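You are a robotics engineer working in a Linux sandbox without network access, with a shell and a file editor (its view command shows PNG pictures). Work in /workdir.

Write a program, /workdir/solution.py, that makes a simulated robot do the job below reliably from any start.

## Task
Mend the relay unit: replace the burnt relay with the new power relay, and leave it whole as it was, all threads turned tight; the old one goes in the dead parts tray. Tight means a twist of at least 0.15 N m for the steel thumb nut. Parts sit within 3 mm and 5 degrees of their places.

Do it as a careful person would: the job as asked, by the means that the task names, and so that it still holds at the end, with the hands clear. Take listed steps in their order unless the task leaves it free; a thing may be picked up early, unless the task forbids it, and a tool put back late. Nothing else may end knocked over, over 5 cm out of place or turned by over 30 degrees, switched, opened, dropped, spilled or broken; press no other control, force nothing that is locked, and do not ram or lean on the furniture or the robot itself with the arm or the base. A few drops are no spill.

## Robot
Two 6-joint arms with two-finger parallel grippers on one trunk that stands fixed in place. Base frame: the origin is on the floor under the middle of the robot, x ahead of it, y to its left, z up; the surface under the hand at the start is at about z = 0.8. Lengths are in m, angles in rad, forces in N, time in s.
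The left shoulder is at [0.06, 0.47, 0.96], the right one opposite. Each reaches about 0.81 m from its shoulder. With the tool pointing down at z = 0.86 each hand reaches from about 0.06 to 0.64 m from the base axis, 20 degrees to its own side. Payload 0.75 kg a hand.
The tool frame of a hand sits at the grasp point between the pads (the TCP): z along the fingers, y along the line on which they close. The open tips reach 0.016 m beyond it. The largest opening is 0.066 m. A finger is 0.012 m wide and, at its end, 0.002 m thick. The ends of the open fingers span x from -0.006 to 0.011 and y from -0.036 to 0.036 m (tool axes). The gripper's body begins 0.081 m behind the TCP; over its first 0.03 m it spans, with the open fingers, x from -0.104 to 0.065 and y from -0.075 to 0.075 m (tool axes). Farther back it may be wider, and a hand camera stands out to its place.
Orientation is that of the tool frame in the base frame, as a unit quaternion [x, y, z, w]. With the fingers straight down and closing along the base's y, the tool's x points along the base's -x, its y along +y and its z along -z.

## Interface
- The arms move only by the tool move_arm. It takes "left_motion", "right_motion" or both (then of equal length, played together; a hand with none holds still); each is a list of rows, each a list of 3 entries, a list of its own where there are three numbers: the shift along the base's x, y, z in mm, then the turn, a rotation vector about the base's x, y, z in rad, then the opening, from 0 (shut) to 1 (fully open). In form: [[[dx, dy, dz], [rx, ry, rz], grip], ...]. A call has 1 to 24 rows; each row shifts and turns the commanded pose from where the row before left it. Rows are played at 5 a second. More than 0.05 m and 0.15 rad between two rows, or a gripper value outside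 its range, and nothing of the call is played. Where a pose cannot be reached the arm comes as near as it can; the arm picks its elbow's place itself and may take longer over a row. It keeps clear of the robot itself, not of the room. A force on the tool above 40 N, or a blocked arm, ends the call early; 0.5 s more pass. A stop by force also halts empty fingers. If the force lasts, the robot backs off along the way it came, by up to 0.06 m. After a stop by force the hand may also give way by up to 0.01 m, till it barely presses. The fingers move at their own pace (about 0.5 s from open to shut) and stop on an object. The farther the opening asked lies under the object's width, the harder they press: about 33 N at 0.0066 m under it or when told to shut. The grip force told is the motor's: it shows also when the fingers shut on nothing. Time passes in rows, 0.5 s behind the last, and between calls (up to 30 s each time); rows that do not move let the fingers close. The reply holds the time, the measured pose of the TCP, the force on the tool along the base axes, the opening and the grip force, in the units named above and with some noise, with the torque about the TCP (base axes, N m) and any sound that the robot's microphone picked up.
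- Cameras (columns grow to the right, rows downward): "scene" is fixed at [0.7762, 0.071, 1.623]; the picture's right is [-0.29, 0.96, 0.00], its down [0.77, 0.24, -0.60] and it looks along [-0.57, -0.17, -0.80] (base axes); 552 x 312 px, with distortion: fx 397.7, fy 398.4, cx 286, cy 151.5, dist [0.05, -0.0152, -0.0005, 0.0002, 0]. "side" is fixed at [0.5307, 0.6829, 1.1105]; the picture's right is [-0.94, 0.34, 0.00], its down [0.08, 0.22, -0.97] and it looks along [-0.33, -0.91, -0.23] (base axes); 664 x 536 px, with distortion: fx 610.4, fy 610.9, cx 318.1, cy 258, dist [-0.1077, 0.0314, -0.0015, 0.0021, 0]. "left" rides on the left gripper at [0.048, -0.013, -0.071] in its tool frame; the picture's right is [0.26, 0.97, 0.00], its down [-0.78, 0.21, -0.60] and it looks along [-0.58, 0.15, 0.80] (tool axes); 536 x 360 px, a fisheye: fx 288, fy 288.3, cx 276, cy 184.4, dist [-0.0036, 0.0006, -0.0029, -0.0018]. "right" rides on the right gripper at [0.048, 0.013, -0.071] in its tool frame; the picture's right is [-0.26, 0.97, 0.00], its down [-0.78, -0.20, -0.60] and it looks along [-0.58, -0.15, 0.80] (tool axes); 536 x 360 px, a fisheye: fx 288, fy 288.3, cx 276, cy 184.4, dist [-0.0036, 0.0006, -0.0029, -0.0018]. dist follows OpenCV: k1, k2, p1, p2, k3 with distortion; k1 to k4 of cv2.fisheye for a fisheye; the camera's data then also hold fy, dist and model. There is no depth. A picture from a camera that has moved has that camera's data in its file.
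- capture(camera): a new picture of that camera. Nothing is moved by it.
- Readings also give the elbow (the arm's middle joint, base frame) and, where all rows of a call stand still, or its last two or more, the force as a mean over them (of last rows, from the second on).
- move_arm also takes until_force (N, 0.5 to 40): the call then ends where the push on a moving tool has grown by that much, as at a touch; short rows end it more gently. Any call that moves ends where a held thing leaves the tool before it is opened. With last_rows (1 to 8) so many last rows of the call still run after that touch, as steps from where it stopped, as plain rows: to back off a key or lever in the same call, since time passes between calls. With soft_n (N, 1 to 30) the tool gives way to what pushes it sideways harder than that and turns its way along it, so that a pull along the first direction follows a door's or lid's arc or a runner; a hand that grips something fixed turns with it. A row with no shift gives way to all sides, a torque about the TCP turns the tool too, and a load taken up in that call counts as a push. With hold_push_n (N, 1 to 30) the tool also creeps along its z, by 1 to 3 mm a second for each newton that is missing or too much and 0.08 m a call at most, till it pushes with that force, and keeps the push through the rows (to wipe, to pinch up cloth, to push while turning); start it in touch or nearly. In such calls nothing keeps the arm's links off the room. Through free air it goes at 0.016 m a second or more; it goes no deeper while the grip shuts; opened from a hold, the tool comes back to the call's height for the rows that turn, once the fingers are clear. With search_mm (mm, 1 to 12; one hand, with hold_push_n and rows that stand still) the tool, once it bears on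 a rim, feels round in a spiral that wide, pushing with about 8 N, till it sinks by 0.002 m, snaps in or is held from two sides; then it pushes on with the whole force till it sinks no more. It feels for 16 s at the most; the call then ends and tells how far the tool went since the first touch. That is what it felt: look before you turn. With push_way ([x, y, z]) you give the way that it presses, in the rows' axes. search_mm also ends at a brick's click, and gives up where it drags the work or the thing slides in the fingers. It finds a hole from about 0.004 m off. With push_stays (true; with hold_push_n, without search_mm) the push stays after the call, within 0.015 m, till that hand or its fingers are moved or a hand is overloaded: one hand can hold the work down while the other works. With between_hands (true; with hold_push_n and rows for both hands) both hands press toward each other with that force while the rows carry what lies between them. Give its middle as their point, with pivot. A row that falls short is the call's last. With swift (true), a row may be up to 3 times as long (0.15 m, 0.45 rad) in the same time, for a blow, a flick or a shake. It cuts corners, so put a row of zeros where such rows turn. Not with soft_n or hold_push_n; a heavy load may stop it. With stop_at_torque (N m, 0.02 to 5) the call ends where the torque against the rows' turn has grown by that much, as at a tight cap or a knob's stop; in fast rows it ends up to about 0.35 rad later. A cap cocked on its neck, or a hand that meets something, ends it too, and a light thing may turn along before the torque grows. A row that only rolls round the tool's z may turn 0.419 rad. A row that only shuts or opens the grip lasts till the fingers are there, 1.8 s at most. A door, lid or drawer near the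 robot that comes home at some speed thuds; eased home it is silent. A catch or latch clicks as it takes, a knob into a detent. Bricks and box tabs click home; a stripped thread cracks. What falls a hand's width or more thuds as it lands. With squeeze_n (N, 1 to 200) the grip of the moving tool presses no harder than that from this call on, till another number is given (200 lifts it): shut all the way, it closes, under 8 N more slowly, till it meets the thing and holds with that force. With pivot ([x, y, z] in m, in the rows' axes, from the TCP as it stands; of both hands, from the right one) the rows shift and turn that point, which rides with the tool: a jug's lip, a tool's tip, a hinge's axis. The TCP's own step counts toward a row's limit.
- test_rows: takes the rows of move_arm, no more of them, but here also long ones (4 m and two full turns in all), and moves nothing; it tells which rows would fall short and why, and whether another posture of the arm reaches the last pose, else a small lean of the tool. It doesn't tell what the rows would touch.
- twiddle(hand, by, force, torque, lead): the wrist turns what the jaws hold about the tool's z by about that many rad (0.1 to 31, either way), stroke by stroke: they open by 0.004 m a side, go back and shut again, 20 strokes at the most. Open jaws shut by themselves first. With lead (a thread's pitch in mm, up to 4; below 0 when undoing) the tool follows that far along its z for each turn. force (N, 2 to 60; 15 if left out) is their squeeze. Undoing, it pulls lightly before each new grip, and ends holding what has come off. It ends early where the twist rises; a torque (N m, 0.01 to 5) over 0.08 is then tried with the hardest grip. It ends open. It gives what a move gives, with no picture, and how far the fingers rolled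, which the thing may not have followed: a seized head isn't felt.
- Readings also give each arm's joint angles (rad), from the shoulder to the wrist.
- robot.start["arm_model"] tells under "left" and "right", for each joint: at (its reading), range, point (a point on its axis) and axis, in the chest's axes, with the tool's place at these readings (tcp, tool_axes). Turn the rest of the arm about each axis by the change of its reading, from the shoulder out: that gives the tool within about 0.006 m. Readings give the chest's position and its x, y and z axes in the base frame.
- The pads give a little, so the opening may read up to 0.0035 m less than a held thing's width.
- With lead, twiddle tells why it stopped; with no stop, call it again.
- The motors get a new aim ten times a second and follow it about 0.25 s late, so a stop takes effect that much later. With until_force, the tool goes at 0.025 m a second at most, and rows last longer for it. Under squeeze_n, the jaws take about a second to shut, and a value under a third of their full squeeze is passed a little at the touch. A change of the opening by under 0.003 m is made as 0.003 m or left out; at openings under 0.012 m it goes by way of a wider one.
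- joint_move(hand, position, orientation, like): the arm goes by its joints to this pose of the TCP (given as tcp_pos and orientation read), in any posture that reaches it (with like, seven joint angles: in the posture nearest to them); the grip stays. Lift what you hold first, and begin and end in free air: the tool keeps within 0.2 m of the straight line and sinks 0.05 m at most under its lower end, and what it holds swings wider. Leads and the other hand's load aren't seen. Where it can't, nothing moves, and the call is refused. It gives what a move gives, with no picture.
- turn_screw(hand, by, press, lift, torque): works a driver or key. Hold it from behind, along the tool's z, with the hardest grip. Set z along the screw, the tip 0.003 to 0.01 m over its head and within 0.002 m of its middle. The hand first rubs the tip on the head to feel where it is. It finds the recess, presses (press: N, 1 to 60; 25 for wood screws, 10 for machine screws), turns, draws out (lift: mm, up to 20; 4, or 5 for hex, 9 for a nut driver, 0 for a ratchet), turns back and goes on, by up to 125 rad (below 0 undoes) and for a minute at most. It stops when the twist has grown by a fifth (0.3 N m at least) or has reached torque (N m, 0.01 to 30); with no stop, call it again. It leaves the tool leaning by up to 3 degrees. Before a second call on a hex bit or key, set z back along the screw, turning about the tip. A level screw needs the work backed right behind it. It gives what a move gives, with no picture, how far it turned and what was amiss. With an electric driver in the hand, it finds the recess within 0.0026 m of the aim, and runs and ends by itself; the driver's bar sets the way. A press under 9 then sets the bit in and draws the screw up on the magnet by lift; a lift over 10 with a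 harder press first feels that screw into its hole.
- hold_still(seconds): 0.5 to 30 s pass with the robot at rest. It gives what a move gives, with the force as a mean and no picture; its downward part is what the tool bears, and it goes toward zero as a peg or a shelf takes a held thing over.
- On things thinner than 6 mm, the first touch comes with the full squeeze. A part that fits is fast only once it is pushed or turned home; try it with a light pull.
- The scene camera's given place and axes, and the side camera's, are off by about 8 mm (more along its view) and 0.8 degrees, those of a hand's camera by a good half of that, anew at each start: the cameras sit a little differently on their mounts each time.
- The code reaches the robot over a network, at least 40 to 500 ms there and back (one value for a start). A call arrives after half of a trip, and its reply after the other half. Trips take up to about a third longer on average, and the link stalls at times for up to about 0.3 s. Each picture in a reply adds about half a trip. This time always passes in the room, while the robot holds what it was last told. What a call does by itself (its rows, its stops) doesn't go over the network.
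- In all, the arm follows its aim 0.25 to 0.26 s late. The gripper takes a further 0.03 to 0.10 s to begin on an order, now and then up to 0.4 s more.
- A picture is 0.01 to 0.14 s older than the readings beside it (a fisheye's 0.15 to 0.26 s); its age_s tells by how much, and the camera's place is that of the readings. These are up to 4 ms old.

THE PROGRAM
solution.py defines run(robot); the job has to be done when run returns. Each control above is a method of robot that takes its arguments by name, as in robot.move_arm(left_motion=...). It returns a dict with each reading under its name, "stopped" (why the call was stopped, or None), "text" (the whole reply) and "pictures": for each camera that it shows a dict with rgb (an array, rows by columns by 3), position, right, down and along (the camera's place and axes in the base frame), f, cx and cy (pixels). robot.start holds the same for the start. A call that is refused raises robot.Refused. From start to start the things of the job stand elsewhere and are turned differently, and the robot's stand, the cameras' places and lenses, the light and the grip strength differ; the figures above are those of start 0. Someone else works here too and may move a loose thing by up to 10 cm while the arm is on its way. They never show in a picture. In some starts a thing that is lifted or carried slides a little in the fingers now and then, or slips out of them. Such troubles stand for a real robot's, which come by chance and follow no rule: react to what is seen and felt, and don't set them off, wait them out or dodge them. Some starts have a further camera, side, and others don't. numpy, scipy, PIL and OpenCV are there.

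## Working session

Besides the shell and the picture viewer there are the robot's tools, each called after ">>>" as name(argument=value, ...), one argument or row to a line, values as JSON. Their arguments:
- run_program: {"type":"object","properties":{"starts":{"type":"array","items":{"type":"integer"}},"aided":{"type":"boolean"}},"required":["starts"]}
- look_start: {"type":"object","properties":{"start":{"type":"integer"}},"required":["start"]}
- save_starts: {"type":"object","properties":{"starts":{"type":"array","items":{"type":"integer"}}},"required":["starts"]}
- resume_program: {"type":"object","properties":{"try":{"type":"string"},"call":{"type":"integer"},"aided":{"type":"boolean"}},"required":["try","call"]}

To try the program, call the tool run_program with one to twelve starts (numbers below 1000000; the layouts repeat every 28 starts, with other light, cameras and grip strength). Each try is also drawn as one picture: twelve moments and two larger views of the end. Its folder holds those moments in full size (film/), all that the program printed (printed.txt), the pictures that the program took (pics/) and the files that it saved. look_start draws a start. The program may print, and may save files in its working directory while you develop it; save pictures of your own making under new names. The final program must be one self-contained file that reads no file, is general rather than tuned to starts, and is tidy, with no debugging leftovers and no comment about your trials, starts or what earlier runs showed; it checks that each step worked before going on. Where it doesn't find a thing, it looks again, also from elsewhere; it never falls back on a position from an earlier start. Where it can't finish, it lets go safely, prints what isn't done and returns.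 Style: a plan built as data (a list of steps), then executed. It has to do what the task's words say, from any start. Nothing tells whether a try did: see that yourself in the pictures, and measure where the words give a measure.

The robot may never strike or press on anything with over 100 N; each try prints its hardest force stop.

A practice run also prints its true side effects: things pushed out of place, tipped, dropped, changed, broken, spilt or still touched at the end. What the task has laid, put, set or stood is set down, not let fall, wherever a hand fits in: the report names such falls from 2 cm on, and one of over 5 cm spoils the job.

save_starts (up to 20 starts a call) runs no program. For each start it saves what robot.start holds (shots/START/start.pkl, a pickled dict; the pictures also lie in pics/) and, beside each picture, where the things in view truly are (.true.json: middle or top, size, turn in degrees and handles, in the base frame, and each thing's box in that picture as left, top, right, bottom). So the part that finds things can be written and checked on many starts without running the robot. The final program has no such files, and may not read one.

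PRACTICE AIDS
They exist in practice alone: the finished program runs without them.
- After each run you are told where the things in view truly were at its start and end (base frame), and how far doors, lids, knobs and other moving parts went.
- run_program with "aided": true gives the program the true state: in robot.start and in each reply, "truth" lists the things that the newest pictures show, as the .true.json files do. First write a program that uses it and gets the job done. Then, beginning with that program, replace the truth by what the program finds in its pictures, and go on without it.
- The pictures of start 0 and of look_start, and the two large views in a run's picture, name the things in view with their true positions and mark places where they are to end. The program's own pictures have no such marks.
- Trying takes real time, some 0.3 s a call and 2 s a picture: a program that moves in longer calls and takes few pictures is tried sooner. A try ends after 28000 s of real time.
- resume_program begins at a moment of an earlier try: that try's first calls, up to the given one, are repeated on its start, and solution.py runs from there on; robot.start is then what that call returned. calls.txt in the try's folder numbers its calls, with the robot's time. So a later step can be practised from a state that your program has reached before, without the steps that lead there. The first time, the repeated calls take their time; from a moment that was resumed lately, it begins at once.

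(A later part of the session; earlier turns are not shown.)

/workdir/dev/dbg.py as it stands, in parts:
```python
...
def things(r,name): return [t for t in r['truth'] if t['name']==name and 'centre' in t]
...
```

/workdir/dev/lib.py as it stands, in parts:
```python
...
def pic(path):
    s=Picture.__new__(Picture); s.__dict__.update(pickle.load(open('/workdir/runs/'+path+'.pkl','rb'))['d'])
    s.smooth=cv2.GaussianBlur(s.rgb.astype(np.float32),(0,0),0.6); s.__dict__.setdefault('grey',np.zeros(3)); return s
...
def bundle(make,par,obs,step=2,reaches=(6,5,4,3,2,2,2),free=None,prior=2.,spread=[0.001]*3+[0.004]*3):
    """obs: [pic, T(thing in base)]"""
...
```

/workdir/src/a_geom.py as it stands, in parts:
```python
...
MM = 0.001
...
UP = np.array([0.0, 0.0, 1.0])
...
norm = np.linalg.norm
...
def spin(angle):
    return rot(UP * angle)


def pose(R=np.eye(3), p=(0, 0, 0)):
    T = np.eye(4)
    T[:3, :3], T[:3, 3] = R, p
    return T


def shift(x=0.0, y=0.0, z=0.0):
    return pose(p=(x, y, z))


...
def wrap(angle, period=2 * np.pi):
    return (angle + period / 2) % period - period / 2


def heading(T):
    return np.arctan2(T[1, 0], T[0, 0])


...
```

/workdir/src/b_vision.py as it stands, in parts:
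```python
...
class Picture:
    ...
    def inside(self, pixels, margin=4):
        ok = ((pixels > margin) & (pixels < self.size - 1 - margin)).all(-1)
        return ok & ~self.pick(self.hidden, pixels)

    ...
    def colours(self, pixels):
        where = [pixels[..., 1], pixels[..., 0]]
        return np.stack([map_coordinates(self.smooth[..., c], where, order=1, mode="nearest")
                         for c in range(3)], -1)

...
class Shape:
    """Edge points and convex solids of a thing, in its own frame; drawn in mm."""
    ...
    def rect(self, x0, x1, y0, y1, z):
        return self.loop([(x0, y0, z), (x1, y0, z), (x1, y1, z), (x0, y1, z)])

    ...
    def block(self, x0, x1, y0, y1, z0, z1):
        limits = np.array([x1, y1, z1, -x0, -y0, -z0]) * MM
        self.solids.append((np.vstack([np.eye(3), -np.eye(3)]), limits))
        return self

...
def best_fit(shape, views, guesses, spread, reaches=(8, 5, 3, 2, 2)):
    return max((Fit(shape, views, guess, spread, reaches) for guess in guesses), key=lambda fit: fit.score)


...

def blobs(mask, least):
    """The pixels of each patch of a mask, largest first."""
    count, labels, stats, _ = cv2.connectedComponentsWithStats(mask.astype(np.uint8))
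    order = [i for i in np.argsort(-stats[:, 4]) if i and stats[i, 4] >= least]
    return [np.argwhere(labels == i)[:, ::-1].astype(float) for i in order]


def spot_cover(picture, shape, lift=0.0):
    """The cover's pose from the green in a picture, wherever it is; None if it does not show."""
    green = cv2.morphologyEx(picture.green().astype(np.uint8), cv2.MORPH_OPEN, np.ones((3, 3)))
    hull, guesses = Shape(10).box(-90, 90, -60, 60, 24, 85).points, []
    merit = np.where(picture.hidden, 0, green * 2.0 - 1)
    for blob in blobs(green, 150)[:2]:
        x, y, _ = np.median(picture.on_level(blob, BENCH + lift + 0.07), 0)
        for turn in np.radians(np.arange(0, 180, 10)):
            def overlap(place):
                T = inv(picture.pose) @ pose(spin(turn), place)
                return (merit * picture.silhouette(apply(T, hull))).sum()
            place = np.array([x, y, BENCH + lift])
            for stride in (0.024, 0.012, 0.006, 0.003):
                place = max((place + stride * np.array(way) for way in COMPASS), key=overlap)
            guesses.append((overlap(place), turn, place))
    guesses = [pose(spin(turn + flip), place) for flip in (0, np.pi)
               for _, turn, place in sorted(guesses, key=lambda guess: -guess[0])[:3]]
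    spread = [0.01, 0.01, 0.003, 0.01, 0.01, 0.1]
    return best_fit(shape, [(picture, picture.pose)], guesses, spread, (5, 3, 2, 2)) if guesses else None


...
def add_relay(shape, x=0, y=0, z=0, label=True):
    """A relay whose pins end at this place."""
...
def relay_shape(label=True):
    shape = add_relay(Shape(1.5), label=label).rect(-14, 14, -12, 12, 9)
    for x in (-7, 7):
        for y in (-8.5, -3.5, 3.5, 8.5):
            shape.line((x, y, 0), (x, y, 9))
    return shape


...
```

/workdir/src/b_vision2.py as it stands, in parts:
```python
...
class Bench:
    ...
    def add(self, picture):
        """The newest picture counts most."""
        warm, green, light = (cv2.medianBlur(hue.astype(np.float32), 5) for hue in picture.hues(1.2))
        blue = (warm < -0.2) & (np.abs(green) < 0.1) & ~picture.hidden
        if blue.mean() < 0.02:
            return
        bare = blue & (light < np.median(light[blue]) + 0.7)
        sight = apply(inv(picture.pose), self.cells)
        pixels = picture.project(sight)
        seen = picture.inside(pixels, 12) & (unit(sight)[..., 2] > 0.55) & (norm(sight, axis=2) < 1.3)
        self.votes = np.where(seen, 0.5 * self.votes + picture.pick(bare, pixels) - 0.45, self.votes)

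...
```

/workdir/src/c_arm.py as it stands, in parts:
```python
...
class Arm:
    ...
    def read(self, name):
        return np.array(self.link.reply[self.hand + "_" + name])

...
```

View /workdir/v/a.png

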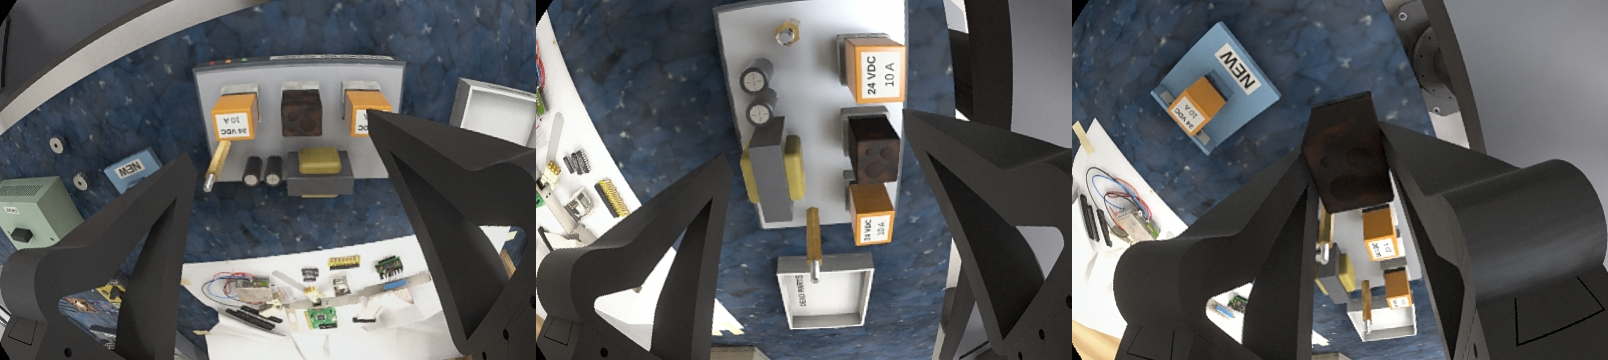

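```bash
cd /workdir; python3 - <<'E'
p='src/b_vision.py'; s=open(p).read()
s=s.replace('''def spot_cover(''','''def spot_flat(picture, shape, level, near, span, turns):
    """Poses around a rough one at which the shape's edges at this level suit the picture."""
    step = 0.002 if np.ptp(shape.points[:, 0]) > 0.05 else 0.001
    flat = np.flatnonzero((np.abs(shape.points[:, 2] - level) < MM) & (np.abs(shape.ways[:, 2]) < 0.1))
    flat = flat[::len(flat) // 80 + 1]
    rim, reach = int(norm(shape.points[flat, :2], axis=1).max() / step) + 2, int(span / step)
    ticks = np.arange(-reach - rim, reach + rim + 1) * step
    ground = np.stack(np.meshgrid(ticks, ticks, level, indexing="ij"), -1)[:, :, 0] + near[:3, 3]
    pixels = picture.pixels(ground)
    grey = cv2.GaussianBlur(np.log(picture.colours(pixels).mean(2) + 15), (0, 0), 1.0)
    slopes = np.dstack(np.gradient(grey)) * picture.inside(pixels, 8)[..., None]
    slopes /= norm(slopes, axis=2, keepdims=True) + 0.04
    found, side = [], 2 * reach + 1
    for turn in turns:
        R, merit = spin(heading(near) + turn), 0
        for point, way in zip(shape.points[flat] @ R.T, shape.ways[flat] @ R.T):
            i, j = np.rint(point[:2] / step).astype(int) + rim
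            window = slopes[i:i + side, j:j + side]
            merit = merit + np.abs(window @ [way[1], -way[0]]) - np.abs(window @ way[:2])
        for _ in range(3):
            i, j = np.unravel_index(merit.argmax(), merit.shape)
            found.append((merit[i, j], pose(R, ground[i + rim, j + rim] - UP * level)))
            merit[max(i - 5, 0):i + 6, max(j - 5, 0):j + 6] = -np.inf
    return [T for _, T in sorted(found, key=lambda item: -item[0])[:6]]


def spot_cover(''')
s=s.replace('''def blobs(''','''def tray_shape():
    shape = Shape().rect(-65, 65, -50, 50, 24).rect(-62, 62, -47, 47, 24).rect(-62, 62, -47, 47, 3.5)
    for side in (-1, 1):
        shape.block(*sorted((side * 62, side * 65)), -50, 50, 0, 24)
        shape.block(-65, 65, *sorted((side * 47, side * 50)), 0, 24)
    return shape


def blobs(''')
s=s.replace("shape = add_relay(Shape(1.5), label=label).rect(-14, 14, -12, 12, 9)","shape = add_relay(Shape(1.5), label=label).rect(-14, 14, -12, 12, 9.2).rect(-13.9, 13.9, -11.9, 11.9, 14.2)")
open(p,'w').write(s)
p='src/b_vision2.py'; s=open(p).read()
s=s.replace("np.median(light[blue]) + 0.7","np.median(light[blue]) + 0.55")
open(p,'w').write(s)
E
cat > dev/an32.py <<'E'
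exec(open('/workdir/dev/lib.py').read())
sys.path.insert(0,'/workdir/dev'); import truth,time
sh=tray_shape(); obs=[]
for run in sorted(glob.glob('runs/02[89]_*')):
    run=run[5:]; r=truth.things(int(run[9:]))['dead parts tray'][0]; out=''
    for n in ('left0','left1','scene'):
        s=pic(f'{run}/{n}'); t=time.time(); G=spot_flat(s,sh,0.024,shift(0.43,0.2,0.8),0.25,np.radians(np.arange(0,180,6)))
        f=best_fit(sh,[(s,s.pose)],G,[0.006,0.006,0.003,0.012,0.012,0.05],(8,5,3,2,2)); out+=' | %.2f %d %s %.0f'%(f.score,f.count,((f.pose[:2,3]-r['centre'][:2])*1000).round(),wrap(np.degrees(heading(f.pose))-r['yaw'],180))
        if n=='left0' and f.score>0.5: obs.append([s,f.pose])
    print(run,out,'%.1fs'%(time.time()-t))
def make(m,p):
    m.rect(-65,65,-50,50,24).rect(-p['a'],p['a'],-p['b'],p['b'],24).rect(-p['a'],p['a'],-p['b'],p['b'],p['z'])
    for side in (-1, 1):
        m.block(*sorted((side*p['a'], side*65)), -50, 50, 0, 24); m.block(-65, 65, *sorted((side*p['b'], side*50)), 0, 24)
bundle(make,dict(a=62,b=47,z=3.5),obs,3,(3,3,2,2,2,2),prior=2.)
E
python3 dev/an32.py
```

```text
028_start0  | 0.80 240 [ 3. -2.] 1 | 0.79 221 [9. 5.] 1 | 0.78 307 [13. -4.] -0 0.6s
028_start21  | 0.80 210 [-3. -5.] -1 | 0.62 246 [222. 217.] 67 | 0.81 320 [-10. -16.] -0 0.5s
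028_start22  | 0.73 177 [-11.  11.] 1 | 0.63 129 [-16.   9.] 3 | 0.61 222 [1. 1.] 1 0.6s
028_start4  | 0.69 152 [ 5. -5.] 1 | 0.55 154 [146. 226.] 23 | 0.85 307 [-21.  -8.] -0 0.5s
029_start1  | 0.69 138 [ 5. -2.] -1 | 0.51 200 [198. 274.] 84 | 0.72 258 [-21.   5.] 0 0.5s
029_start10  | 0.66 249 [-8.  1.] 1 | 0.84 240 [-3.  2.] 1 | 0.72 260 [-2. 22.] 0 0.6s
029_start11  | 0.71 260 [-6. -1.] 1 | 0.76 168 [-6.  1.] -1 | 0.92 334 [ 4. -3.] 0 0.6s
029_start12  | 0.83 268 [-15.   4.] 1 | 0.56 220 [155. 242.] -81 | 0.85 307 [ -1. -16.] 2 0.6s
029_start13  | 0.73 190 [ 5. -8.] -1 | 0.58 126 [-1. -5.] -0 | 0.69 252 [13. -2.] 1 0.6s
029_start17  | 0.76 297 [ 0. -5.] 0 | 0.57 223 [273. 173.] 77 | 0.71 257 [-3. -8.] -0 0.6s
029_start2  | 0.80 245 [ 3. -1.] -1 | 0.59 226 [178. 214.] -4 | 0.73 265 [-9. -6.] 1 0.6s
029_start3  | 0.68 227 [ 5. -5.] -2 | 0.52 205 [233. 209.] -65 | 0.83 298 [16. -0.] -1 0.7s
029_start5  | 0.85 336 [-18.   7.] 1 | 0.83 274 [-19.  14.] 0 | 0.77 279 [-14.  -1.] 1 0.7s
029_start6  | 0.76 156 [-1. -2.] -4 | 0.59 196 [143. 236.] -61 | 0.78 281 [ 7. 11.] -1 0.7s
029_start7  | 0.75 242 [-2.  2.] 1 | 0.75 214 [-3.  4.] 0 | 0.80 287 [-6.  3.] 1 0.6s
029_start8  | 0.79 314 [-8. -4.] -1 | 0.70 252 [-4. -4.] -1 | 0.68 269 [ 4. -8.] -1 0.7s
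[0.89 0.97 0.84 0.81 0.78 0.85 0.92 0.82 0.86 0.9  0.87 0.96 0.81 0.76 0.87 0.85] a=61.61(0.03) b=45.90(0.02) z=5.34(0.07)
```

```bash
cd /workdir; ls; wc -l src/* dev/*.py; cat mk.sh; cat src/a_geom.py
```

```text
__pycache__
dev
grid.py
lay.py
lay2.py
mk.sh
mont.py
mont2.py
pics
runs
shots
solution.py
src
start0
v
    74 src/a_geom.py
   419 src/b_vision.py
   118 src/b_vision2.py
   237 src/c_arm.py
    52 src/d_cal.py
    18 dev/an1.py
     6 dev/an10.py
     5 dev/an11.py
    23 dev/an12.py
     8 dev/an13.py
    12 dev/an14.py
     7 dev/an15.py
    24 dev/an16.py
    19 dev/an17.py
    11 dev/an18.py
    15 dev/an19.py
    12 dev/an2.py
    16 dev/an20.py
     7 dev/an21.py
    11 dev/an22.py
    11 dev/an23.py
     3 dev/an24.py
     8 dev/an25.py
    12 dev/an26.py
     9 dev/an27.py
     7 dev/an28.py
    13 dev/an29.py
    14 dev/an3.py
    10 dev/an30.py
    12 dev/an31.py
    15 dev/an32.py
    31 dev/an4.py
    14 dev/an5.py
    31 dev/an6.py
    63 dev/an7.py
    12 dev/an8.py
    19 dev/an9.py
    34 dev/base0.py
    31 dev/bundle.py
    22 dev/dbg.py
    15 dev/e1.py
    42 dev/e10.py
    38 dev/e11.py
    41 dev/e12.py
     9 dev/e13.py
     9 dev/e14.py
     7 dev/e15.py
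    13 dev/e16.py
    18 dev/e17.py
    24 dev/e2.py
    34 dev/e20.py
    32 dev/e3.py
    33 dev/e4.py
    20 dev/e5.py
    49 dev/e6.py
    22 dev/e7.py
    23 dev/e8.py
    24 dev/e9.py
    29 dev/kin.py
    52 dev/lib.py
     6 dev/pk.py
    18 dev/plot.py
    18 dev/truth.py
   132 dev/v0.py
    21 dev/x.py
  2194 total
#!/bin/bash
cd /workdir; cat src/[a-y]_*.py dev/dbg.py "$@" > solution.py; python3 -m py_compile solution.py
"""Mends the relay unit: nuts off, cover off, relays swapped, cover on, nuts tight."""
import cv2
import numpy as np
from scipy.ndimage import map_coordinates
from scipy.optimize import least_squares
from scipy.spatial.transform import Rotation

MM = 0.001
BENCH = 0.8
HANDS = ("right", "left")
UP = np.array([0.0, 0.0, 1.0])
DOWN = np.diag([-1.0, 1.0, -1.0])
inv = np.linalg.inv
norm = np.linalg.norm


class Trouble(Exception):
    """A step did not work."""


# ---------------------------------------------------------------- geometry

def rot(vector):
    return Rotation.from_rotvec(vector).as_matrix()


def rotvec(R):
    return Rotation.from_matrix(R).as_rotvec()


def spin(angle):
    return rot(UP * angle)


def pose(R=np.eye(3), p=(0, 0, 0)):
    T = np.eye(4)
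    T[:3, :3], T[:3, 3] = R, p
    return T


def shift(x=0.0, y=0.0, z=0.0):
    return pose(p=(x, y, z))


def apply(T, points):
    return np.asarray(points, float) @ T[:3, :3].T + T[:3, 3]


def unit(v):
    return v / (norm(v, axis=-1, keepdims=True) + 1e-12)


def swing_to(a, b):
    """The least turn that takes direction a to direction b."""
    axis = np.cross(a, b)
    return unit(axis) * np.arctan2(norm(axis), np.dot(a, b))


def wrap(angle, period=2 * np.pi):
    return (angle + period / 2) % period - period / 2


def heading(T):
    return np.arctan2(T[1, 0], T[0, 0])


def gap(A, B):
    """Shift and turn, in base axes, that lead from pose A to pose B."""
    return np.r_[B[:3, 3] - A[:3, 3], rotvec(B[:3, :3] @ A[:3, :3].T)]


def moved(T, step):
    return pose(rot(step[3:]) @ T[:3, :3], T[:3, 3] + step[:3])
```

```bash
cd /workdir; cat src/b_vision.py
```

```text
# ---------------------------------------------------------------- pictures

def camera_pose(data):
    axes = np.array([data["right"], data["down"], data["along"]]).T
    return pose(rot(rotvec(axes)), data["position"])


class Picture:
    """A picture with its lens; `pose` is the camera's place in the base frame."""

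    def __init__(self, data):
        self.rgb = data["rgb"]
        self.size = np.array(self.rgb.shape[1::-1])
        self.focal = np.array([data["f"], data.get("fy", data["f"])])
        self.centre = np.array([data["cx"], data["cy"]])
        self.dist = np.array(data.get("dist", np.zeros(5)), float)
        self.fisheye = data.get("model") == "fisheye"
        self.smooth = cv2.GaussianBlur(self.rgb.astype(np.float32), (0, 0), 0.6)
        self.pose = camera_pose(data)
        self.hidden = np.zeros(self.rgb.shape[:2], bool)
        self.grey = np.zeros(3)

    def project(self, points):
        """Pixels of points given in the camera's frame."""
        k, xy, z = self.dist, points[..., :2], points[..., 2:]
        if self.fisheye:
            r = norm(xy, axis=-1, keepdims=True) + 1e-12
            t = np.minimum(np.arctan2(r, z), 1.45)
            s = t * t
            flat = xy / r * t * (1 + s * (k[0] + s * (k[1] + s * (k[2] + s * k[3]))))
        else:
            flat = np.clip(xy / np.maximum(z, 1e-3), -1.2, 1.2)
            s = (flat * flat).sum(-1, keepdims=True)
            skew = 2 * (flat @ k[[3, 2]])[..., None]
            flat = flat * (1 + s * (k[0] + s * (k[1] + s * k[4])) + skew) + s * k[[3, 2]]
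        return flat * self.focal + self.centre

    def pixels(self, points):
        """Pixels of points given in the base frame."""
        return self.project(apply(inv(self.pose), points))

    def rays(self, pixels):
        """Directions of pixels, in the camera's frame."""
        flat = ((np.reshape(pixels, (-1, 2)) - self.centre) / self.focal)[:, None]
        lens = cv2.fisheye if self.fisheye else cv2
        flat = lens.undistortPoints(flat, np.eye(3), self.dist)[:, 0]
        return unit(np.c_[flat, np.ones(len(flat))])

    def on_level(self, pixels, z):
        """Where these pixels meet the level plane at height z."""
        rays, eye = self.rays(pixels) @ self.pose[:3, :3].T, self.pose[:3, 3]
        return eye + rays * (z - eye[2]) / np.minimum(rays[:, 2:], -0.02)

    def inside(self, pixels, margin=4):
        ok = ((pixels > margin) & (pixels < self.size - 1 - margin)).all(-1)
        return ok & ~self.pick(self.hidden, pixels)

    def pick(self, image, pixels):
        index = np.clip(np.rint(pixels).astype(int), 0, self.size - 1)
        return image[index[..., 1], index[..., 0]]

    def colours(self, pixels):
        where = [pixels[..., 1], pixels[..., 0]]
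        return np.stack([map_coordinates(self.smooth[..., c], where, order=1, mode="nearest")
                         for c in range(3)], -1)

    def edges(self, pixels, normals, reach):
        """Offset and strength of the likeliest edge along each normal."""
        offsets = np.arange(-reach - 1, reach + 1.01, 0.5)
        lines = pixels[:, None] + normals[:, None] * offsets[:, None]
        across = (normals[:, ::-1] * [-1, 1])[:, None]
        profile = sum(self.colours(lines + across * a) for a in (-1, 0, 1)) / 3
        slope = norm(profile[:, 2:] - profile[:, :-2], axis=2)
        before, here, after, offsets = slope[:, :-2], slope[:, 1:-1], slope[:, 2:], offsets[2:-2]
        merit = np.sqrt(here) * np.exp(-0.5 * (offsets / (0.8 * reach)) ** 2)
        merit *= (here >= before) & (here >= after)
        best = np.arange(len(pixels)), merit.argmax(1)
        bend = np.minimum(before[best] - 2 * here[best] + after[best], -1e-6)
        fine = np.clip(0.25 * (before[best] - after[best]) / bend, -0.5, 0.5)
        return offsets[best[1]] + fine, here[best] * (merit[best] > 0)

    def silhouette(self, points):
        """Mask of the convex body with these outline points (camera frame)."""
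        mask = np.zeros(self.rgb.shape[:2], np.uint8)
        hull = cv2.convexHull(np.rint(self.project(points)).astype(np.int32))
        return cv2.fillConvexPoly(mask, hull, 1)

    def balance(self, grey):
        """Takes the colour cast out, given the colours of something grey."""
        self.grey = np.log(np.median(grey, 0) + 3)

    def hues(self, blur):
        """Per pixel: red against blue, green against both, and brightness; all as logarithms."""
        r, g, b = (np.log(cv2.GaussianBlur(self.smooth, (0, 0), blur) + 3) - self.grey).transpose(2, 0, 1)
        return r - b, g - (r + b) / 2, g

    def green(self):
        warm, green, _ = self.hues(1.0)
        return (green > 0.06) & (np.abs(warm) < 0.25) & ~self.hidden

    def orange(self):
        warm, green, _ = self.hues(0.4)
        return (warm > 0.42) & (warm / 2 - green > 0.16) & ~self.hidden


def grown(mask, radius):
    disc = cv2.getStructuringElement(cv2.MORPH_ELLIPSE, (2 * radius + 1,) * 2)
    return cv2.dilate(mask.astype(np.uint8), disc) > 0


# ---------------------------------------------------------------- shapes

class Shape:
    """Edge points and convex solids of a thing, in its own frame; drawn in mm."""

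    def __init__(self, step=3.0):
        self.step = step
        self.points, self.ways, self.solids = np.zeros((0, 3)), np.zeros((0, 3)), []

    def add(self, points, ways):
        self.points = np.vstack([self.points, points * MM])
        self.ways = np.vstack([self.ways, unit(ways)])
        return self

    def line(self, a, b):
        a, way = np.array(a, float), np.subtract(b, a)
        trim = min(1 / norm(way), 0.25)
        shares = np.linspace(trim, 1 - trim, max(2, int(norm(way) / self.step)))[:, None]
        return self.add(a + shares * way, way + 0 * shares)

    def loop(self, corners):
        for i, corner in enumerate(corners):
            self.line(corners[i - 1], corner)
        return self

    def rect(self, x0, x1, y0, y1, z):
        return self.loop([(x0, y0, z), (x1, y0, z), (x1, y1, z), (x0, y1, z)])

    def ring(self, x, y, z, radius):
        count = max(12, int(2 * np.pi * radius / min(self.step, 2)))
        a = np.linspace(0, 2 * np.pi, count, endpoint=False)
        spokes = np.c_[np.cos(a), np.sin(a), 0 * a]
        return self.add([x, y, z] + radius * spokes, np.cross(UP, spokes))

    def block(self, x0, x1, y0, y1, z0, z1):
        limits = np.array([x1, y1, z1, -x0, -y0, -z0]) * MM
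        self.solids.append((np.vstack([np.eye(3), -np.eye(3)]), limits))
        return self

    def drum(self, x, y, z0, z1, radius):
        a = np.linspace(0, 2 * np.pi, 16, endpoint=False)
        spokes = np.c_[np.cos(a), np.sin(a), 0 * a]
        limits = np.r_[spokes[:, :2] @ [x, y] + radius, z1, -z0] * MM
        self.solids.append((np.vstack([spokes, UP, -UP]), limits))
        return self

    def box(self, x0, x1, y0, y1, z0, z1):
        for x in (x0, x1):
            for y in (y0, y1):
                self.line((x, y, z0), (x, y, z1))
        self.rect(x0, x1, y0, y1, z0).rect(x0, x1, y0, y1, z1)
        return self.block(x0, x1, y0, y1, z0, z1)

    def seen_from(self, eye):
        seen = np.ones(len(self.points), bool)
        for normals, limits in self.solids:
            room = limits - 0.4 * MM - self.points @ normals.T
            pace = (eye - self.points) @ normals.T
            share = room / np.where(np.abs(pace) < 1e-12, 1e-12, pace)
            enter, leave = np.where(pace < 0, share, 0), np.where(pace >= 0, share, 1)
            seen &= np.maximum(enter.max(1), 0) >= np.minimum(leave.min(1), 1)
        return seen


def outline(picture, shape, T):
    """Visible edge points of a shape at pose T (camera frame): index, pixel, normal."""
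    points = apply(T, shape.points)
    pixels = picture.project(points)
    along = picture.project(points + shape.ways @ T[:3, :3].T * 1e-4) - pixels
    seen = np.flatnonzero(shape.seen_from(inv(T)[:3, 3]) & picture.inside(pixels))
    return seen, pixels[seen], unit(along[seen, ::-1] * [1, -1])


class Fit:
    """A shape's pose fitted to the edges in one or more pictures.

    `views` pairs each picture with its camera's pose in the frame of `guess`;
    `spread` tells how far the guess may be off: shifts, then turns, in the shape's axes.
    """

    def __init__(self, shape, views, guess, spread, reaches=(8, 5, 3, 2, 2)):
        self.pose, self.score, self.count = guess, 0.0, 0
        middle = shift(*shape.points.mean(0))
        prior = 0.25 / np.square(spread)
        for reach in reaches:
            marks = []
            for picture, camera in views:
                seen, pixels, normals = outline(picture, shape, inv(camera) @ self.pose)
                offsets, strength = picture.edges(pixels, normals, reach)
                marks.append((picture, inv(camera), shape.points[seen], normals,
                              pixels + normals * offsets[:, None], np.clip(strength / 8 - 0.4, 0, 1)))
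            trust = np.concatenate([mark[5] for mark in marks])
            if len(trust) < 8:
                return
            for turn in range(4):
                misses, J = map(np.concatenate, zip(*[self.misses(middle, *m[:5]) for m in marks]))
                weights = trust / (1 + (misses / max(0.45 * reach * 0.7 ** turn, 0.5)) ** 2) ** 2
                off = gap(np.eye(4), inv(guess @ middle) @ self.pose @ middle)
                self.information = J.T @ (J * weights[:, None]) + np.diag(prior)
                step = -np.linalg.solve(self.information, J.T @ (weights * misses) + prior * off)
                self.pose = self.pose @ middle @ moved(np.eye(4), step) @ inv(middle)
        self.good = (np.abs(misses) < 1) & (trust > 0.3)
        self.score, self.count = self.good.mean(), self.good.sum()

    def misses(self, middle, picture, to_camera, points, normals, marks):
        T = to_camera @ self.pose
        seen = apply(T, points)
        pixels = picture.project(seen)
        slopes = np.stack([((picture.project(seen + axis * 1e-5) - pixels) * normals).sum(1) / 1e-5
                           for axis in T[:3, :3].T], 1)
        J = np.c_[slopes, np.cross(points - middle[:3, 3], slopes)]
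        return ((pixels - marks) * normals).sum(1), J


def best_fit(shape, views, guesses, spread, reaches=(8, 5, 3, 2, 2)):
    return max((Fit(shape, views, guess, spread, reaches) for guess in guesses), key=lambda fit: fit.score)


def finger_edges(width):
    """The sharp edges of both fingers that the hand's camera sees, in the tool frame."""
    shape = Shape(2.0)
    for side in (-1, 1):
        y, flip = side * width / MM / 2, np.array([1, side, 1])
        near, far = np.array([9.13, y, 16.1]), np.array([-1.37, y, 15.9])
        shape.line(near, far)
        shape.line(near, near + 27 * flip * [0.174, 0.513, -1])
        shape.line(far, far + 37 * flip * [-0.353, 0.096, -1])
    return shape


def finger_mask(picture, mount, width, margin):
    """The pixels that the fingers cover."""
    sections = np.array([[(9.3, 0, 16.2), (9.3, 2, 16.2), (-1.5, 2, 16), (-1.5, 0, 16)],
                         [(16.5, 3.9, -25), (16.5, 22, -25), (-16, 22, -25), (-16, 3.9, -25)],
                         [(25, 10, -66), (25, 45, -66), (-31, 45, -66), (-31, 7.8, -66)]])
    shares, mask = np.linspace(0, 1, 6)[:, None, None, None], 0
    for side in (-1, 1):
        finger = (sections * MM + [0, width / 2, 0]) * [1, side, 1]
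        for corners in (finger[:2].reshape(-1, 3), finger[1:].reshape(-1, 3)):
            hull = (corners[:, None] * shares + corners * (1 - shares)).reshape(-1, 3)
            mask = mask | picture.silhouette(apply(inv(mount), hull))
    return grown(mask, margin)


def find_mount(shots, mount):
    """Where the camera sits on its hand, from the fingers in its pictures."""
    shapes = [finger_edges(shot.width) for shot in shots]
    for span, step, blur in ((18, 2.0, 3.0), (3, 0.75, 1.2)):
        ticks = np.arange(-span, span + 0.01, step) * MM
        tries = np.stack(np.meshgrid(ticks, ticks, ticks), -1).reshape(-1, 3)
        merit = 0
        for shot, shape in zip(shots, shapes):
            grey = np.log(cv2.GaussianBlur(shot.smooth.mean(2), (0, 0), blur) + 15)
            slopes = np.dstack([cv2.Sobel(grey, cv2.CV_32F, 1, 0), cv2.Sobel(grey, cv2.CV_32F, 0, 1)])
            seen, _, normals = outline(shot, shape, inv(mount))
            points = apply(inv(mount), shape.points[seen[::2]]) - (tries @ mount[:3, :3])[:, None]
            across = (shot.pick(slopes, shot.project(points)) * normals[::2]).sum(-1)
            merit = merit + np.minimum(np.abs(across) * blur, 1.5).sum(1)
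        mount = shift(*tries[merit.argmax()]) @ mount
    views = [(shot, mount) for shot in shots]
    fit = Fit(shapes[0], views, np.eye(4), [0.003] * 3 + [0.003] * 3, (4, 3, 2, 2))
    return inv(fit.pose) @ mount, fit.score


STUDS = [(-70, 12), (70, 12)]
COMPASS = [(0, 0, 0), (1, 0, 0), (-1, 0, 0), (0, 1, 0), (0, -1, 0)]


def cover_shape(nuts):
    """The cover on its base, with a nut on each of these studs."""
    shape = Shape().box(-90, 90, -60, 60, 24, 85).rect(-22, 22, -50, -38, 85.2)
    shape.rect(-23, 23, -6.2, 6.2, 104.8).rect(-23.5, 23.5, -6.2, 6.2, 85.1)
    shape.block(-23, 23, -6, 6, 85, 104.6).block(-90, 90, -60, 60, 0, 25)
    for x, y in STUDS:
        if (x, y) in nuts:
            shape.ring(x, y, 99.9, 11.6).ring(x, y, 99.9, 3.3).drum(x, y, 85, 100, 11.6)
        else:
            shape.ring(x, y, 85.1, 4)
    return shape


def nut_shape():
    shape = Shape(1.5).ring(0, 0, 15, 11.6).ring(0, 0, 15, 3.4).ring(0, 0, 4.7, 11.8)
    return shape.drum(0, 0, 5, 15, 11.6)


def tray_shape():
    shape = Shape().rect(-65, 65, -50, 50, 24).rect(-62, 62, -47, 47, 24).rect(-62, 62, -47, 47, 3.5)
    for side in (-1, 1):
        shape.block(*sorted((side * 62, side * 65)), -50, 50, 0, 24)
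        shape.block(-65, 65, *sorted((side * 47, side * 50)), 0, 24)
    return shape


def blobs(mask, least):
    """The pixels of each patch of a mask, largest first."""
    count, labels, stats, _ = cv2.connectedComponentsWithStats(mask.astype(np.uint8))
    order = [i for i in np.argsort(-stats[:, 4]) if i and stats[i, 4] >= least]
    return [np.argwhere(labels == i)[:, ::-1].astype(float) for i in order]


def spot_flat(picture, shape, level, near, span, turns):
    """Poses around a rough one at which the shape's edges at this level suit the picture."""
    step = 0.002 if np.ptp(shape.points[:, 0]) > 0.05 else 0.001
    flat = np.flatnonzero((np.abs(shape.points[:, 2] - level) < MM) & (np.abs(shape.ways[:, 2]) < 0.1))
    flat = flat[::len(flat) // 80 + 1]
    rim, reach = int(norm(shape.points[flat, :2], axis=1).max() / step) + 2, int(span / step)
    ticks = np.arange(-reach - rim, reach + rim + 1) * step
    ground = np.stack(np.meshgrid(ticks, ticks, level, indexing="ij"), -1)[:, :, 0] + near[:3, 3]
    pixels = picture.pixels(ground)
    grey = cv2.GaussianBlur(np.log(picture.colours(pixels).mean(2) + 15), (0, 0), 1.0)
    slopes = np.dstack(np.gradient(grey)) * picture.inside(pixels, 8)[..., None]
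    slopes /= norm(slopes, axis=2, keepdims=True) + 0.04
    found, side = [], 2 * reach + 1
    for turn in turns:
        R, merit = spin(heading(near) + turn), 0
        for point, way in zip(shape.points[flat] @ R.T, shape.ways[flat] @ R.T):
            i, j = np.rint(point[:2] / step).astype(int) + rim
            window = slopes[i:i + side, j:j + side]
            merit = merit + np.abs(window @ [way[1], -way[0]]) - np.abs(window @ way[:2])
        for _ in range(3):
            i, j = np.unravel_index(merit.argmax(), merit.shape)
            found.append((merit[i, j], pose(R, ground[i + rim, j + rim] - UP * level)))
            merit[max(i - 5, 0):i + 6, max(j - 5, 0):j + 6] = -np.inf
    return [T for _, T in sorted(found, key=lambda item: -item[0])[:6]]


def spot_cover(picture, shape, lift=0.0):
    """The cover's pose from the green in a picture, wherever it is; None if it does not show."""
    green = cv2.morphologyEx(picture.green().astype(np.uint8), cv2.MORPH_OPEN, np.ones((3, 3)))
    hull, guesses = Shape(10).box(-90, 90, -60, 60, 24, 85).points, []
    merit = np.where(picture.hidden, 0, green * 2.0 - 1)
    for blob in blobs(green, 150)[:2]:
        x, y, _ = np.median(picture.on_level(blob, BENCH + lift + 0.07), 0)
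        for turn in np.radians(np.arange(0, 180, 10)):
            def overlap(place):
                T = inv(picture.pose) @ pose(spin(turn), place)
                return (merit * picture.silhouette(apply(T, hull))).sum()
            place = np.array([x, y, BENCH + lift])
            for stride in (0.024, 0.012, 0.006, 0.003):
                place = max((place + stride * np.array(way) for way in COMPASS), key=overlap)
            guesses.append((overlap(place), turn, place))
    guesses = [pose(spin(turn + flip), place) for flip in (0, np.pi)
               for _, turn, place in sorted(guesses, key=lambda guess: -guess[0])[:3]]
    spread = [0.01, 0.01, 0.003, 0.01, 0.01, 0.1]
    return best_fit(shape, [(picture, picture.pose)], guesses, spread, (5, 3, 2, 2)) if guesses else None


def align_cover(picture, T):
    """Shifts a rough pose of the cover (camera frame) onto the green in the picture."""
    green = np.where(picture.hidden, 0, picture.green() * 2 - 1).astype(np.float32)[::2, ::2]
    hull, best = Shape(10).box(-90, 90, -60, 60, 24, 85).points, (-np.inf,)
    for scale in (0.92, 0.96, 1, 1.04, 1.08):
        for turn in (-0.14, -0.07, 0, 0.07, 0.14):
            guess = pose(T[:3, :3] @ spin(turn), T[:3, 3] * scale)
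            mask = np.zeros(np.add(green.shape, 80), np.uint8)
            corners = np.rint(picture.project(apply(guess, hull)) / 2 + 40).astype(np.int32)
            cv2.fillConvexPoly(mask, cv2.convexHull(corners), 1)
            match = cv2.matchTemplate(mask.astype(np.float32), green, cv2.TM_CCORR)
            _, merit, _, place = cv2.minMaxLoc(match)
            if merit > best[0]:
                best = merit, guess, 80 - 2 * np.array(place)
    _, guess, pixels = best
    middle = apply(guess, [0, 0, 0.085])
    ray = picture.rays(picture.project(middle) + pixels)[0]
    return pose(rot(np.cross(unit(middle), ray))) @ guess



SOCKETS = [(-48, -28), (0, -28), (48, -28)]


def add_relay(shape, x=0, y=0, z=0, label=True):
    """A relay whose pins end at this place."""
    shape.rect(x - 13.7, x + 13.7, y - 11.8, y + 11.8, z + 45)
    for dx in (-13.8, 13.8):
        for dy in (-11.8, 11.8):
            shape.line((x + dx, y + dy, z + 10), (x + dx, y + dy, z + 44))
    if label:
        shape.rect(x - 11, x + 11, y - 9, y + 9, z + 45.1)
    return shape.block(x - 13.8, x + 13.8, y - 11.8, y + 11.8, z + 9, z + 45)


def relay_shape(label=True):
    shape = add_relay(Shape(1.5), label=label).rect(-14, 14, -12, 12, 9.2).rect(-13.9, 13.9, -11.9, 11.9, 14.2)
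    for x in (-7, 7):
        for y in (-8.5, -3.5, 3.5, 8.5):
            shape.line((x, y, 0), (x, y, 9))
    return shape


def open_shape(contents):
    """The unit without its cover; each socket is empty or holds a good or a burnt relay."""
    shape = Shape().rect(-85.1, 85.1, -55.1, 55.1, 29.2).block(-90, 90, -60, 60, 0, 24)
    shape.rect(-41, 13, 23, 45, 70.6).block(-41, 13, 23, 45, 29, 70.6).block(-30, 2, 15, 53, 35, 63)
    for x in (26, 45):
        shape.ring(x, 34, 57.1, 5.4).drum(x, 34, 29, 57, 7.5)
    for x, y in STUDS:
        shape.drum(x, y, 29, 97, 4)
    for (x, y), content in zip(SOCKETS, contents):
        shape.box(x - 15, x + 15, y - 15, y + 15, 29.2, 41)
        if content != "empty":
            add_relay(shape, x, y, 32, content == "good")
        else:
            for dx in (-7, 7):
                for dy in (-6, 6):
                    shape.rect(x + dx - 1, x + dx + 1, y + dy - 3, y + dy + 3, 41.1)
    return shape
```

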